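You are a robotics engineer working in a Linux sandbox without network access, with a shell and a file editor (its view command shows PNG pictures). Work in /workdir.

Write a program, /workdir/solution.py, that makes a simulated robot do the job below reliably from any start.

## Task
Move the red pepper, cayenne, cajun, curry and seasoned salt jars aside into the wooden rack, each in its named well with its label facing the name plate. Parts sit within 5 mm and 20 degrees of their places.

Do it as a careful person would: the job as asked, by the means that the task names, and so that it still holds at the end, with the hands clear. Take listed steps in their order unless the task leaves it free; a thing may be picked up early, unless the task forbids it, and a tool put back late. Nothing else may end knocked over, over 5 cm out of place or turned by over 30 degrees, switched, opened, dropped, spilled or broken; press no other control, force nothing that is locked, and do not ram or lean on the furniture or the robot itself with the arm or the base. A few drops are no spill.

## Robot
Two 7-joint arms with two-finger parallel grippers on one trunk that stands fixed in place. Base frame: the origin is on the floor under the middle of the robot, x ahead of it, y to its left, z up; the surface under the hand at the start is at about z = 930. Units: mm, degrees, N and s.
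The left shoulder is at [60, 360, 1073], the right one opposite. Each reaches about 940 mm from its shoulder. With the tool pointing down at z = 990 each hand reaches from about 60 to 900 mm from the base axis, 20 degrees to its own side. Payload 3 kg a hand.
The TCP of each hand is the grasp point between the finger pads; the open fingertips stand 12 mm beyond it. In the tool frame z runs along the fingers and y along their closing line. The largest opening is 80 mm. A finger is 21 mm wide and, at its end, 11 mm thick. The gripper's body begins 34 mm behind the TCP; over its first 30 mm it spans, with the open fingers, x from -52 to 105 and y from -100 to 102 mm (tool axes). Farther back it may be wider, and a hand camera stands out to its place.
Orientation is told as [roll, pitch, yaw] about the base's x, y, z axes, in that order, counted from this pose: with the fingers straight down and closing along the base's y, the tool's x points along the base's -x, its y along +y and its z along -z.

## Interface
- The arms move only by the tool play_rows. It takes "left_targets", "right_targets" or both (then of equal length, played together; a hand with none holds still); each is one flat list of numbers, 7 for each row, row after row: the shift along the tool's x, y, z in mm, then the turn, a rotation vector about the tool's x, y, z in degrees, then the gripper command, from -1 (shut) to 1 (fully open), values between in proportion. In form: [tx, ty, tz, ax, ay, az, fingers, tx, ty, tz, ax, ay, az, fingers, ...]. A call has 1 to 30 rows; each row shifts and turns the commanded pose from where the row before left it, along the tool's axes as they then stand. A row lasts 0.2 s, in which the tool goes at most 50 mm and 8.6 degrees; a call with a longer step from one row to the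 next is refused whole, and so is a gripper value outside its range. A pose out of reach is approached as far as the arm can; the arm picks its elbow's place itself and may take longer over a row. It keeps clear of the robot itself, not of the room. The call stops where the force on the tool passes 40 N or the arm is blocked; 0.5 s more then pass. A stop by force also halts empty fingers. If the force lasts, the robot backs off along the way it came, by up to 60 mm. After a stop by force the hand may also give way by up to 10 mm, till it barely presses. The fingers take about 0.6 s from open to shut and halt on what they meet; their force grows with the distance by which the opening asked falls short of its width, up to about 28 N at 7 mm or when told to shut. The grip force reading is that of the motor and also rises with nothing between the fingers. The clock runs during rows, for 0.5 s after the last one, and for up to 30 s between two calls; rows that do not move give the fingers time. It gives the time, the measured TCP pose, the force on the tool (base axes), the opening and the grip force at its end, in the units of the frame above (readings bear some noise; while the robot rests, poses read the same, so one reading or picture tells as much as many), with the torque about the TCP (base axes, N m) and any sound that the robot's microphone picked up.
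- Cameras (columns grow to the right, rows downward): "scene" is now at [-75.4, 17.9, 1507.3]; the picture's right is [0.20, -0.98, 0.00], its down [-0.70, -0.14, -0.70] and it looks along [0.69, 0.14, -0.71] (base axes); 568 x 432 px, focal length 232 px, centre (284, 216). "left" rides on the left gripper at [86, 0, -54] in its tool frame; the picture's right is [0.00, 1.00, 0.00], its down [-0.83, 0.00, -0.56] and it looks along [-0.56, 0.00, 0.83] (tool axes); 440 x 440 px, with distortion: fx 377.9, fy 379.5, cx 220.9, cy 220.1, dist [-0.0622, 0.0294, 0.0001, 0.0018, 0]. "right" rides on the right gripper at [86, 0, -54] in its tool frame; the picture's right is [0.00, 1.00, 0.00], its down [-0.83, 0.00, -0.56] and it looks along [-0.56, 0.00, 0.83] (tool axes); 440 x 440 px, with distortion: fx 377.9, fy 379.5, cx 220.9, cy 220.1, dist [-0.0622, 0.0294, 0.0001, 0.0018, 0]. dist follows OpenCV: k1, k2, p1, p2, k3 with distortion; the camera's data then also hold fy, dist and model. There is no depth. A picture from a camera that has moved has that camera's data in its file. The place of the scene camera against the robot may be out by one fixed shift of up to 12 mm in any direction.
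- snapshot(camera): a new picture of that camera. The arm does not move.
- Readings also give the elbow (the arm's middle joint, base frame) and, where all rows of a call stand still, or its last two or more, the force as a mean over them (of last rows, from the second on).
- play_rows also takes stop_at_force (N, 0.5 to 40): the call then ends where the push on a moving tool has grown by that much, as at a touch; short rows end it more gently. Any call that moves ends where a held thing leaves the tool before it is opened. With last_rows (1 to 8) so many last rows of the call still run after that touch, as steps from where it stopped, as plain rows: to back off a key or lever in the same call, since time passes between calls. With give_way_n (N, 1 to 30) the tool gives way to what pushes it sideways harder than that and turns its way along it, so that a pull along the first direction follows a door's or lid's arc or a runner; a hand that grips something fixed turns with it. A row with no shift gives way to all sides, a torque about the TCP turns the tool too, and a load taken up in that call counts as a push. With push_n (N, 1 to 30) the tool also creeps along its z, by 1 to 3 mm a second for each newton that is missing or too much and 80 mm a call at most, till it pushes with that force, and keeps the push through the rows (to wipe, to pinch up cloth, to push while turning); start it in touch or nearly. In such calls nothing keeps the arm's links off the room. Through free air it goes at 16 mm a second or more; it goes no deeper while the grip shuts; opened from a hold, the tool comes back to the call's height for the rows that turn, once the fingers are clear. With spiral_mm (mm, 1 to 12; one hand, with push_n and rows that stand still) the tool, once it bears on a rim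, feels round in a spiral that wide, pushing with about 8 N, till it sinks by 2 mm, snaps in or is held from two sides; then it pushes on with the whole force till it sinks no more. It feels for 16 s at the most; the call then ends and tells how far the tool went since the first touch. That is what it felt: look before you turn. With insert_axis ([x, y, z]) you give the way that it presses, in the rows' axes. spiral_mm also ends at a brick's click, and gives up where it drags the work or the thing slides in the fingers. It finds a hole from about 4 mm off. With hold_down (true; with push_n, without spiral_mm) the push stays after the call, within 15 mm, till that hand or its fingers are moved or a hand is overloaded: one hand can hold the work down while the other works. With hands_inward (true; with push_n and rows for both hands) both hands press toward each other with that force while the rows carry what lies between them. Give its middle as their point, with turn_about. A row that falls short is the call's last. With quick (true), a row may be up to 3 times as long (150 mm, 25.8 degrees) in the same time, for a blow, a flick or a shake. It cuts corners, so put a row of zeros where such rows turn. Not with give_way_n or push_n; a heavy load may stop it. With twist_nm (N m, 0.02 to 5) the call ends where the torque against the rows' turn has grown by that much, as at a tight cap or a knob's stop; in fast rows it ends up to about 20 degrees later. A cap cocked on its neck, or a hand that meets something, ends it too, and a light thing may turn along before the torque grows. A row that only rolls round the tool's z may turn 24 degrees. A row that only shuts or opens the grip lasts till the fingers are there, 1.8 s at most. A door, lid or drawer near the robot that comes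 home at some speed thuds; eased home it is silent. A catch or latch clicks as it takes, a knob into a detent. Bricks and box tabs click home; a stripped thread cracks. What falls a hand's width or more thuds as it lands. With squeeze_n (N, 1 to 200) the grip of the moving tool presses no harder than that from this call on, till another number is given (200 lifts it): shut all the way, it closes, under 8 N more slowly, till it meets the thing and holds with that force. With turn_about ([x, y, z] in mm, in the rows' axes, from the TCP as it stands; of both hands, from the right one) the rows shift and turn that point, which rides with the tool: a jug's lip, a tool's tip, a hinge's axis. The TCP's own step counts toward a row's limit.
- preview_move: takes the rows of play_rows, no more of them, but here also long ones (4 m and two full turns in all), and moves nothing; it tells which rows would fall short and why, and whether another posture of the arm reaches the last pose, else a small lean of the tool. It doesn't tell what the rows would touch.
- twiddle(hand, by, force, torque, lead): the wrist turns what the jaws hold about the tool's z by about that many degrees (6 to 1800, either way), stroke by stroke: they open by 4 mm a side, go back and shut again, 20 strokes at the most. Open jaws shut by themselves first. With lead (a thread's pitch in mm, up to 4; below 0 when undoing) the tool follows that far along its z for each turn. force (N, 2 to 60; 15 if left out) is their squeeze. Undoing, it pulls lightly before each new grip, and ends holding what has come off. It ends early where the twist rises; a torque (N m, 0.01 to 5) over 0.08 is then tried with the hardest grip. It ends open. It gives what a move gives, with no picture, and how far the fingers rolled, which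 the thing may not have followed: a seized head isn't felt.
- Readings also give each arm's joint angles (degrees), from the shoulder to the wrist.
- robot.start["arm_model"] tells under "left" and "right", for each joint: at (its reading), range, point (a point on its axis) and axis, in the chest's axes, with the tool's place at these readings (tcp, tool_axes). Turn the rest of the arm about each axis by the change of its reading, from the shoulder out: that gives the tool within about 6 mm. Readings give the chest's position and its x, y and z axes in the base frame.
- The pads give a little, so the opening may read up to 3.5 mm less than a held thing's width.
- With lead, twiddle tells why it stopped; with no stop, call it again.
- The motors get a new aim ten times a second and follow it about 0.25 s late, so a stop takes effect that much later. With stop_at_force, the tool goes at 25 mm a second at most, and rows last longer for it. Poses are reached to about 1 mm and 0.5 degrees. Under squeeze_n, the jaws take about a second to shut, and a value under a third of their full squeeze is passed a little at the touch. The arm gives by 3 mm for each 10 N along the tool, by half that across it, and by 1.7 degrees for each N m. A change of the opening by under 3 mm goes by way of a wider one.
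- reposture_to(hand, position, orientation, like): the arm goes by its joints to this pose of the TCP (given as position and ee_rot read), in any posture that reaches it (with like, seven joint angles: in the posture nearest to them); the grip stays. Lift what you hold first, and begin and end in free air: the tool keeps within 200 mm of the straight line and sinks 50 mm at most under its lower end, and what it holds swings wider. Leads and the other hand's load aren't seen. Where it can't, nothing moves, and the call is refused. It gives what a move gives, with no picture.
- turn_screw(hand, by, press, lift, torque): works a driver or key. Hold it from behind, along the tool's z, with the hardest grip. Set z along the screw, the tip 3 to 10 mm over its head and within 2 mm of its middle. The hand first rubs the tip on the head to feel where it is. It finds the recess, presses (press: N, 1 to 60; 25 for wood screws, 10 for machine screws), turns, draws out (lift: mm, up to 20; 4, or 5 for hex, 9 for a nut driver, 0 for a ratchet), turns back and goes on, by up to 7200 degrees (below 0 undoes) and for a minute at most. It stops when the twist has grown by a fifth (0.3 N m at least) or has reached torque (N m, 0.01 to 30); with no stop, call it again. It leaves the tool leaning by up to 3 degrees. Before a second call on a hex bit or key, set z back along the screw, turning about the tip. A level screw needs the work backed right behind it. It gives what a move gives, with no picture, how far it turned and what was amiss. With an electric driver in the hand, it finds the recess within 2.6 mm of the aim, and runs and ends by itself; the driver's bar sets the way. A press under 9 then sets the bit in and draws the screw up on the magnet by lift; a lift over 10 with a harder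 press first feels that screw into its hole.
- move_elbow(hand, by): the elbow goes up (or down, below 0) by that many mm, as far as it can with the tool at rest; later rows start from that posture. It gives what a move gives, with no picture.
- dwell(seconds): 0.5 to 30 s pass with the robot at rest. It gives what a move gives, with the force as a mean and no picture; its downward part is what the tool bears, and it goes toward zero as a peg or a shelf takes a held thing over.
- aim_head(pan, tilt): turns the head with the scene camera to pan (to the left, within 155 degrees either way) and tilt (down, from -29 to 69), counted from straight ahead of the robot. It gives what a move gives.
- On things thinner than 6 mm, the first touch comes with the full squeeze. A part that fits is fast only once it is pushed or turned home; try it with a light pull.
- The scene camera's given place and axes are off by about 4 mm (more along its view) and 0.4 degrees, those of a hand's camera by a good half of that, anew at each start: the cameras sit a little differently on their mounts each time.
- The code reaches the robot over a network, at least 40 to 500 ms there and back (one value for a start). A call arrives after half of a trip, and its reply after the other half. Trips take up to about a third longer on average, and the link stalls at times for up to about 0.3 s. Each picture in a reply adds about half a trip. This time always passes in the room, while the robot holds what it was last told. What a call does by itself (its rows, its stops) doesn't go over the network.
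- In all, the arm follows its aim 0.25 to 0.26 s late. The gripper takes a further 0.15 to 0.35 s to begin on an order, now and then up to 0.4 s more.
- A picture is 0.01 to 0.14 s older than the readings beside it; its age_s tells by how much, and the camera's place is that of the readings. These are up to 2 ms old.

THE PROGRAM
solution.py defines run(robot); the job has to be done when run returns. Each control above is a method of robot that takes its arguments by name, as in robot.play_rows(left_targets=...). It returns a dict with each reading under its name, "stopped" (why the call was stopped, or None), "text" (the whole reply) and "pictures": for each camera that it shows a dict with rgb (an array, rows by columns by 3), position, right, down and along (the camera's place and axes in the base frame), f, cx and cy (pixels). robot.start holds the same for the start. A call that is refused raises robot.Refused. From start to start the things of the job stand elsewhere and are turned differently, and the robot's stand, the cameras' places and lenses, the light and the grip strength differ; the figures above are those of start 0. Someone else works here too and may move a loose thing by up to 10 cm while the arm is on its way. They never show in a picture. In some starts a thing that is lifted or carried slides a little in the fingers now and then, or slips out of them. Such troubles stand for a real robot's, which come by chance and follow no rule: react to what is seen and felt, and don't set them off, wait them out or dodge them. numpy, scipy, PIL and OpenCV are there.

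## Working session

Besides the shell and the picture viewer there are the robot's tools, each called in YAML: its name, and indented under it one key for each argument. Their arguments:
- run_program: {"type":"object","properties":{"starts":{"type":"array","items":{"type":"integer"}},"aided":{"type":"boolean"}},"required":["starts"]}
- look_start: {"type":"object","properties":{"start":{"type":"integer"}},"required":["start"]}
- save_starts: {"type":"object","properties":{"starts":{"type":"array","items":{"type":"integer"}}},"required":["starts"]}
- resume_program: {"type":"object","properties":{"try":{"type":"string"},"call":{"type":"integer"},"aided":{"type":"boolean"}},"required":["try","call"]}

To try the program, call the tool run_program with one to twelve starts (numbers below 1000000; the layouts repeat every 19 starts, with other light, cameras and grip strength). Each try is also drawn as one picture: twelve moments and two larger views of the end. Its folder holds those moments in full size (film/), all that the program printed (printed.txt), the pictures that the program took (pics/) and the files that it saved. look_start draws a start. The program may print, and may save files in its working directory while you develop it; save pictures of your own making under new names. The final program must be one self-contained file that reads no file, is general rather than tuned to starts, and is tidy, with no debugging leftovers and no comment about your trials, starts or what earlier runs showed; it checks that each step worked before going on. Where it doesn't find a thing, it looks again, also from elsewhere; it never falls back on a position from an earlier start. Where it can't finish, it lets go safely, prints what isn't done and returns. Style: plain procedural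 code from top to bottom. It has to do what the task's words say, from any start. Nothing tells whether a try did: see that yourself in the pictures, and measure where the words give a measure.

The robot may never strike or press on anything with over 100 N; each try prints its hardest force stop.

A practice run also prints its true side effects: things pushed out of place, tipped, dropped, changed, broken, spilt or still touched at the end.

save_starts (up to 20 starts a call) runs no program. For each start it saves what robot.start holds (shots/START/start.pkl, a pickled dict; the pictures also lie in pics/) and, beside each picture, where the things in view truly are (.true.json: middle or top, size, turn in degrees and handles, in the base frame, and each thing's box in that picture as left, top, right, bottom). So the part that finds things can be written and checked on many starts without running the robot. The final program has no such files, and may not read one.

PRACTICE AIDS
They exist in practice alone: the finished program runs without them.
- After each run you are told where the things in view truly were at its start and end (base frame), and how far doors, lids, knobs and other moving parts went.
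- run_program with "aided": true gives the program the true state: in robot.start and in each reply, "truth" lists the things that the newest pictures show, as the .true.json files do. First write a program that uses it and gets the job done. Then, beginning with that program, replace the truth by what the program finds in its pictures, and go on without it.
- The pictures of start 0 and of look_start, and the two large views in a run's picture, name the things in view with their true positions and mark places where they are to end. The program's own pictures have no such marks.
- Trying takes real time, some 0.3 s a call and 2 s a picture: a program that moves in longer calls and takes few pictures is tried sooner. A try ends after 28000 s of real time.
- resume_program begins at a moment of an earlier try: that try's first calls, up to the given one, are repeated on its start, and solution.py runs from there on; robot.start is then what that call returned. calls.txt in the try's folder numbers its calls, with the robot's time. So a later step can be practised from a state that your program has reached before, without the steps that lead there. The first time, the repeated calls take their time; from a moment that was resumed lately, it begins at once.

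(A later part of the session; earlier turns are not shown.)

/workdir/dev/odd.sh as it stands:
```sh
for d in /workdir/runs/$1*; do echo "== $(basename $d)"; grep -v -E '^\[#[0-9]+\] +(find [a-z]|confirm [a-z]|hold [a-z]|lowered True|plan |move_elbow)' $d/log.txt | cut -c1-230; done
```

run_program:
  starts: [77,79,80,81,83,84]
  aided: true

```text
start 77: the program ran to its end; ended at 671 s after 313 calls; force stops 0; side effects: none; picture: runs/016_start77/film.png
truly, at the start (base frame, mm): wooden spice rack middle [479.0, 318.0, 943.0], turned 47.0 degrees; red pepper jar middle [687.0, -263.0, 982.0], turned -37.0 degrees; cayenne pepper jar middle [652.0, 45.0, 982.0], turned 44.0 degrees; cajun seasoning jar middle [833.0, -453.0, 980.0], turned -87.0 degrees; curry powder jar middle [737.0, -389.0, 985.0], turned 165.0 degrees; seasoned salt jar middle [452.0, -40.0, 965.0], turned -46.0 degrees; red pepper jar lid middle [687.0, -263.0, 1029.0], turned -37.0 degrees; cayenne pepper jar lid middle [652.0, 45.0, 1029.0], turned 44.0 degrees; balsamic vinegar bottle cap middle [836.0, -55.0, 1187.0], turned -93.0 degrees; seasoned salt jar cap middle [452.0, -40.0, 998.0], turned -46.0 degrees; dijon mustard bottle cap middle [778.0, -216.0, 1045.0], turned -89.0 degrees; stone ground mustard bottle cap middle [776.0, -290.0, 1086.0], turned -92.0 degrees; white wine vinegar bottle cap middle [841.0, 9.0, 1188.0], turned -85.0 degrees; dijon mustard bottle middle [778.0, -216.0, 991.0], turned -89.0 degrees; balsamic vinegar bottle middle [836.0, -55.0, 1062.0], turned -93.0 degrees; stone ground mustard bottle middle [776.0, -290.0, 1011.0], turned -92.0 degrees
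truly, at the end (base frame, mm): wooden spice rack middle [479.0, 318.0, 943.0], turned 47.0 degrees; red pepper jar middle [365.0, 210.0, 990.0], turned 48.0 degrees; cayenne pepper jar middle [413.0, 264.0, 990.0], turned 46.0 degrees; cajun seasoning jar middle [463.0, 316.0, 988.0], turned 47.0 degrees; curry powder jar middle [512.0, 369.0, 993.0], turned 51.0 degrees; seasoned salt jar middle [571.0, 431.0, 973.0], turned 48.0 degrees; curry powder jar lid middle [512.0, 369.0, 1044.0], turned 51.0 degrees; cajun seasoning jar lid middle [463.0, 316.0, 1035.0], turned 47.0 degrees; seasoned salt jar cap middle [571.0, 431.0, 1006.0], turned 48.0 degrees; cayenne pepper jar lid middle [413.0, 264.0, 1037.0], turned 46.0 degrees; red pepper jar lid middle [365.0, 210.0, 1037.0], turned 48.0 degrees
truly, parts that move: grinder head turns from 0 (shut) to 360 (open) degrees: -0 at the start, -0 to -0 on the way, -0 at the end
[#313] calls 313 pictures 108 sim 670.8 cpu 162

start 79: the program ran to its end; ended at 601 s after 271 calls; force stops 0; side effects: none; picture: runs/016_start79/film.png
truly, at the start (base frame, mm): wooden spice rack middle [502.0, 352.0, 943.0], turned 7.0 degrees; red pepper jar middle [551.0, 9.0, 982.0], turned 89.0 degrees; cayenne pepper jar middle [600.0, 198.0, 982.0], turned 143.0 degrees; cajun seasoning jar middle [690.0, 58.0, 980.0], turned -18.0 degrees; curry powder jar middle [714.0, -358.0, 985.0], turned -171.0 degrees; seasoned salt jar middle [691.0, -146.0, 965.0], turned 152.0 degrees; red pepper jar lid middle [551.0, 9.0, 1029.0], turned 89.0 degrees; cayenne pepper jar lid middle [600.0, 198.0, 1029.0], turned 143.0 degrees; cajun seasoning jar lid middle [690.0, 58.0, 1027.0], turned -18.0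 degrees; seasoned salt jar cap middle [691.0, -146.0, 998.0], turned 152.0 degrees; dijon mustard bottle cap middle [778.0, -116.0, 1045.0], turned -89.0 degrees; stone ground mustard bottle cap middle [776.0, -190.0, 1086.0], turned -92.0 degrees; white wine vinegar bottle cap middle [841.0, 109.0, 1188.0], turned -85.0 degrees; dijon mustard bottle middle [778.0, -116.0, 991.0], turned -89.0 degrees; stone ground mustard bottle middle [776.0, -190.0, 1011.0], turned -92.0 degrees; balsamic vinegar bottle middle [836.0, 45.0, 1062.0], turned -93.0 degrees
truly, at the end (base frame, mm): wooden spice rack middle [502.0, 352.0, 943.0], turned 7.0 degrees; red pepper jar middle [345.0, 345.0, 990.0], turned 6.0 degrees; cayenne pepper jar middle [416.0, 352.0, 990.0], turned 6.0 degrees; cajun seasoning jar middle [489.0, 361.0, 988.0], turned 7.0 degrees; curry powder jar middle [559.0, 370.0, 993.0], turned 9.0 degrees; seasoned salt jar middle [646.0, 378.0, 973.0], turned 7.0 degrees; cayenne pepper jar lid middle [416.0, 352.0, 1037.0], turned 6.0 degrees; red pepper jar lid middle [345.0, 345.0, 1037.0], turned 6.0 degrees; cajun seasoning jar lid middle [489.0, 361.0, 1035.0], turned 7.0 degrees; curry powder jar lid middle [559.0, 370.0, 1044.0], turned 9.0 degrees; seasoned salt jar cap middle [646.0, 378.0, 1006.0], turned 7.0 degrees
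truly, parts that move: grinder head turns from 0 (shut) to 360 (open) degrees: -0 at the start, -0 to -0 on the way, -0 at the end
[#271] calls 271 pictures 102 sim 601.4 cpu 142

start 80: the program ran to its end; ended at 767 s after 316 calls; force stops 0; side effects: none; picture: runs/016_start80/film.png
truly, at the start (base frame, mm): wooden spice rack middle [425.0, 394.0, 943.0], turned 89.0 degrees; red pepper jar middle [558.0, 166.0, 982.0], turned -18.0 degrees; cayenne pepper jar middle [586.0, 315.0, 982.0], turned -144.0 degrees; cajun seasoning jar middle [581.0, -83.0, 980.0], turned -84.0 degrees; curry powder jar middle [753.0, -300.0, 985.0], turned -156.0 degrees; seasoned salt jar middle [625.0, -190.0, 965.0], turned -35.0 degrees; cajun seasoning jar lid middle [581.0, -83.0, 1027.0], turned -84.0 degrees; stone ground mustard bottle cap middle [726.0, -190.0, 1086.0], turned -92.0 degrees; dijon mustard bottle cap middle [728.0, -116.0, 1045.0], turned -89.0 degrees; seasoned salt jar cap middle [625.0, -190.0, 998.0], turned -35.0 degrees; balsamic vinegar bottle cap middle [786.0, 45.0, 1187.0], turned -93.0 degrees; cayenne pepper jar lid middle [586.0, 315.0, 1029.0], turned -144.0 degrees; red pepper jar lid middle [558.0, 166.0, 1029.0], turned -18.0 degrees; white wine vinegar bottle cap middle [791.0, 109.0, 1188.0], turned -85.0 degrees; dijon mustard bottle middle [728.0, -116.0, 991.0], turned -89.0 degrees; stone ground mustard bottle middle [726.0, -190.0, 1011.0], turned -92.0 degrees
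truly, at the end (base frame, mm): wooden spice rack middle [425.0, 394.0, 943.0], turned 89.0 degrees; red pepper jar middle [412.0, 238.0, 990.0], turned 88.0 degrees; cayenne pepper jar middle [413.0, 310.0, 990.0], turned 88.0 degrees; cajun seasoning jar middle [415.0, 384.0, 988.0], turned 89.0 degrees; curry powder jar middle [417.0, 453.0, 993.0], turned 88.0 degrees; seasoned salt jar middle [417.0, 539.0, 973.0], turned 89.0 degrees; curry powder jar lid middle [417.0, 453.0, 1044.0], turned 88.0 degrees; seasoned salt jar cap middle [417.0, 539.0, 1006.0], turned 89.0 degrees; cajun seasoning jar lid middle [415.0, 384.0, 1035.0], turned 89.0 degrees; cayenne pepper jar lid middle [413.0, 310.0, 1037.0], turned 88.0 degrees; red pepper jar lid middle [412.0, 238.0, 1037.0], turned 88.0 degrees
truly, parts that move: grinder head turns from 0 (shut) to 360 (open) degrees: -0 at the start, -0 to -0 on the way, -0 at the end
[#316] calls 316 pictures 111 sim 766.9 cpu 151

start 81: the program ran to its end; ended at 568 s after 226 calls; force stops 0; side effects: none; picture: runs/016_start81/film.png
truly, at the start (base frame, mm): wooden spice rack middle [428.0, 426.0, 943.0], turned -98.0 degrees; red pepper jar middle [602.0, 360.0, 982.0], turned 97.0 degrees; cayenne pepper jar middle [609.0, 223.0, 982.0], turned -71.0 degrees; cajun seasoning jar middle [524.0, 184.0, 980.0], turned -97.0 degrees; curry powder jar middle [693.0, 56.0, 985.0], turned -66.0 degrees; seasoned salt jar middle [530.0, 27.0, 965.0], turned 32.0 degrees; cajun seasoning jar lid middle [524.0, 184.0, 1027.0], turned -97.0 degrees; seasoned salt jar cap middle [530.0, 27.0, 998.0], turned 32.0 degrees; cayenne pepper jar lid middle [609.0, 223.0, 1029.0], turned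 -71.0 degrees; curry powder jar lid middle [693.0, 56.0, 1036.0], turned -66.0 degrees; dijon mustard bottle cap middle [728.0, -66.0, 1045.0], turned -89.0 degrees; stone ground mustard bottle cap middle [726.0, -140.0, 1086.0], turned -92.0 degrees; balsamic vinegar bottle middle [787.0, 95.0, 1062.0], turned -93.0 degrees; red pepper jar lid middle [602.0, 360.0, 1029.0], turned 97.0 degrees; dijon mustard bottle middle [728.0, -66.0, 991.0], turned -89.0 degrees; white wine vinegar bottle middle [791.0, 159.0, 1062.0], turned -85.0 degrees
truly, at the end (base frame, mm): wooden spice rack middle [428.0, 426.0, 943.0], turned -98.0 degrees; red pepper jar middle [460.0, 579.0, 990.0], turned -98.0 degrees; cayenne pepper jar middle [450.0, 509.0, 990.0], turned -99.0 degrees; cajun seasoning jar middle [439.0, 436.0, 988.0], turned -99.0 degrees; curry powder jar middle [428.0, 365.0, 993.0], turned -99.0 degrees; seasoned salt jar middle [416.0, 284.0, 973.0], turned -98.0 degrees; red pepper jar lid middle [460.0, 579.0, 1037.0], turned -98.0 degrees; cayenne pepper jar lid middle [450.0, 509.0, 1037.0], turned -99.0 degrees; cajun seasoning jar lid middle [439.0, 436.0, 1035.0], turned -99.0 degrees; curry powder jar lid middle [428.0, 365.0, 1044.0], turned -99.0 degrees; seasoned salt jar cap middle [416.0, 284.0, 1006.0], turned -98.0 degrees
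[#226] calls 226 pictures 86 sim 567.9 cpu 170

start 83: the program ran to its end; ended at 682 s after 457 calls; force stops 0; side effects: none; picture: runs/016_start83/film.png
truly, at the start (base frame, mm): wooden spice rack middle [416.0, 146.0, 943.0], turned 93.0 degrees; red pepper jar middle [586.0, -100.0, 982.0], turned 144.0 degrees; cayenne pepper jar middle [537.0, 43.0, 982.0], turned 131.0 degrees; cajun seasoning jar middle [642.0, 165.0, 980.0], turned 175.0 degrees; curry powder jar middle [699.0, -168.0, 985.0], turned -114.0 degrees; seasoned salt jar middle [676.0, -319.0, 965.0], turned 159.0 degrees; cajun seasoning jar lid middle [642.0, 165.0, 1027.0], turned 175.0 degrees; red pepper jar lid middle [586.0, -100.0, 1029.0], turned 144.0 degrees; curry powder jar lid middle [699.0, -168.0, 1036.0], turned -114.0 degrees; cayenne pepper jar lid middle [537.0, 43.0, 1029.0], turned 131.0 degrees; stone ground mustard bottle cap middle [776.0, -240.0, 1086.0], turned -92.0 degrees; seasoned salt jar cap middle [676.0, -319.0, 998.0], turned 159.0 degrees; butter block middle [801.0, 209.0, 986.0], turned -91.0 degrees; dijon mustard bottle cap middle [778.0, -166.0, 1045.0], turned -89.0 degrees; butter block middle [799.0, 208.0, 949.0], turned -89.0 degrees; tallow jar lid middle [847.0, 136.0, 1045.0], turned -77.0 degrees
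truly, at the end (base frame, mm): wooden spice rack middle [416.0, 146.0, 943.0], turned 93.0 degrees; red pepper jar middle [414.0, -10.0, 990.0], turned 93.0 degrees; cayenne pepper jar middle [410.0, 62.0, 990.0], turned 94.0 degrees; cajun seasoning jar middle [407.0, 135.0, 988.0], turned 94.0 degrees; curry powder jar middle [402.0, 205.0, 993.0], turned 95.0 degrees; seasoned salt jar middle [420.0, 329.0, 991.0], turned 94.0 degrees; seasoned salt jar cap middle [420.0, 329.0, 1024.0], turned 94.0 degrees; curry powder jar lid middle [402.0, 205.0, 1044.0], turned 95.0 degrees
truly, parts that move: grinder head turns from 0 (shut) to 360 (open) degrees: -0 at the start, -0 to -0 on the way, -0 at the end
[#457] calls 457 pictures 75 sim 682.4 cpu 102

start 84: the program ran to its end; ended at 3004 s after 1071 calls; force stops 0; side effects: none; picture: runs/016_start84/film.png
truly, at the start (base frame, mm): wooden spice rack middle [496.0, 5.0, 943.0], turned 66.0 degrees; red pepper jar middle [624.0, 273.0, 982.0], turned -177.0 degrees; cayenne pepper jar middle [745.0, 169.0, 982.0], turned 2.0 degrees; cajun seasoning jar middle [750.0, -209.0, 980.0], turned 3.0 degrees; curry powder jar middle [727.0, -287.0, 985.0], turned -130.0 degrees; seasoned salt jar middle [776.0, -19.0, 965.0], turned -138.0 degrees; curry powder jar lid middle [727.0, -287.0, 1036.0], turned -130.0 degrees; cajun seasoning jar lid middle [750.0, -209.0, 1027.0], turned 3.0 degrees; red pepper jar lid middle [624.0, 273.0, 1029.0], turned -177.0 degrees; stone ground mustard bottle cap middle [826.0, -240.0, 1086.0], turned -92.0 degrees; cayenne pepper jar lid middle [745.0, 169.0, 1029.0], turned 2.0 degrees; dijon mustard bottle cap middle [828.0, -166.0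, 1045.0], turned -89.0 degrees; stone ground mustard bottle middle [826.0, -240.0, 1011.0], turned -92.0 degrees; dijon mustard bottle middle [828.0, -166.0, 991.0], turned -89.0 degrees; white wine vinegar bottle cap middle [891.0, 59.0, 1188.0], turned -85.0 degrees; seasoned salt jar cap middle [776.0, -19.0, 998.0], turned -138.0 degrees
truly, at the end (base frame, mm): wooden spice rack middle [496.0, 5.0, 943.0], turned 66.0 degrees; red pepper jar middle [445.0, -137.0, 979.0], turned 65.0 degrees; cayenne pepper jar middle [453.0, -67.0, 990.0], turned 65.0 degrees; cajun seasoning jar middle [483.0, -2.0, 988.0], turned 66.0 degrees; curry powder jar middle [512.0, 64.0, 993.0], turned 66.0 degrees; seasoned salt jar middle [547.0, 141.0, 973.0], turned 66.0 degrees
truly, parts that move: grinder head turns from 0 (shut) to 360 (open) degrees: -0 at the start, -0 to -0 on the way, -0 at the end
[#1071] calls 1071 pictures 372 sim 3003.7 cpu 761
```

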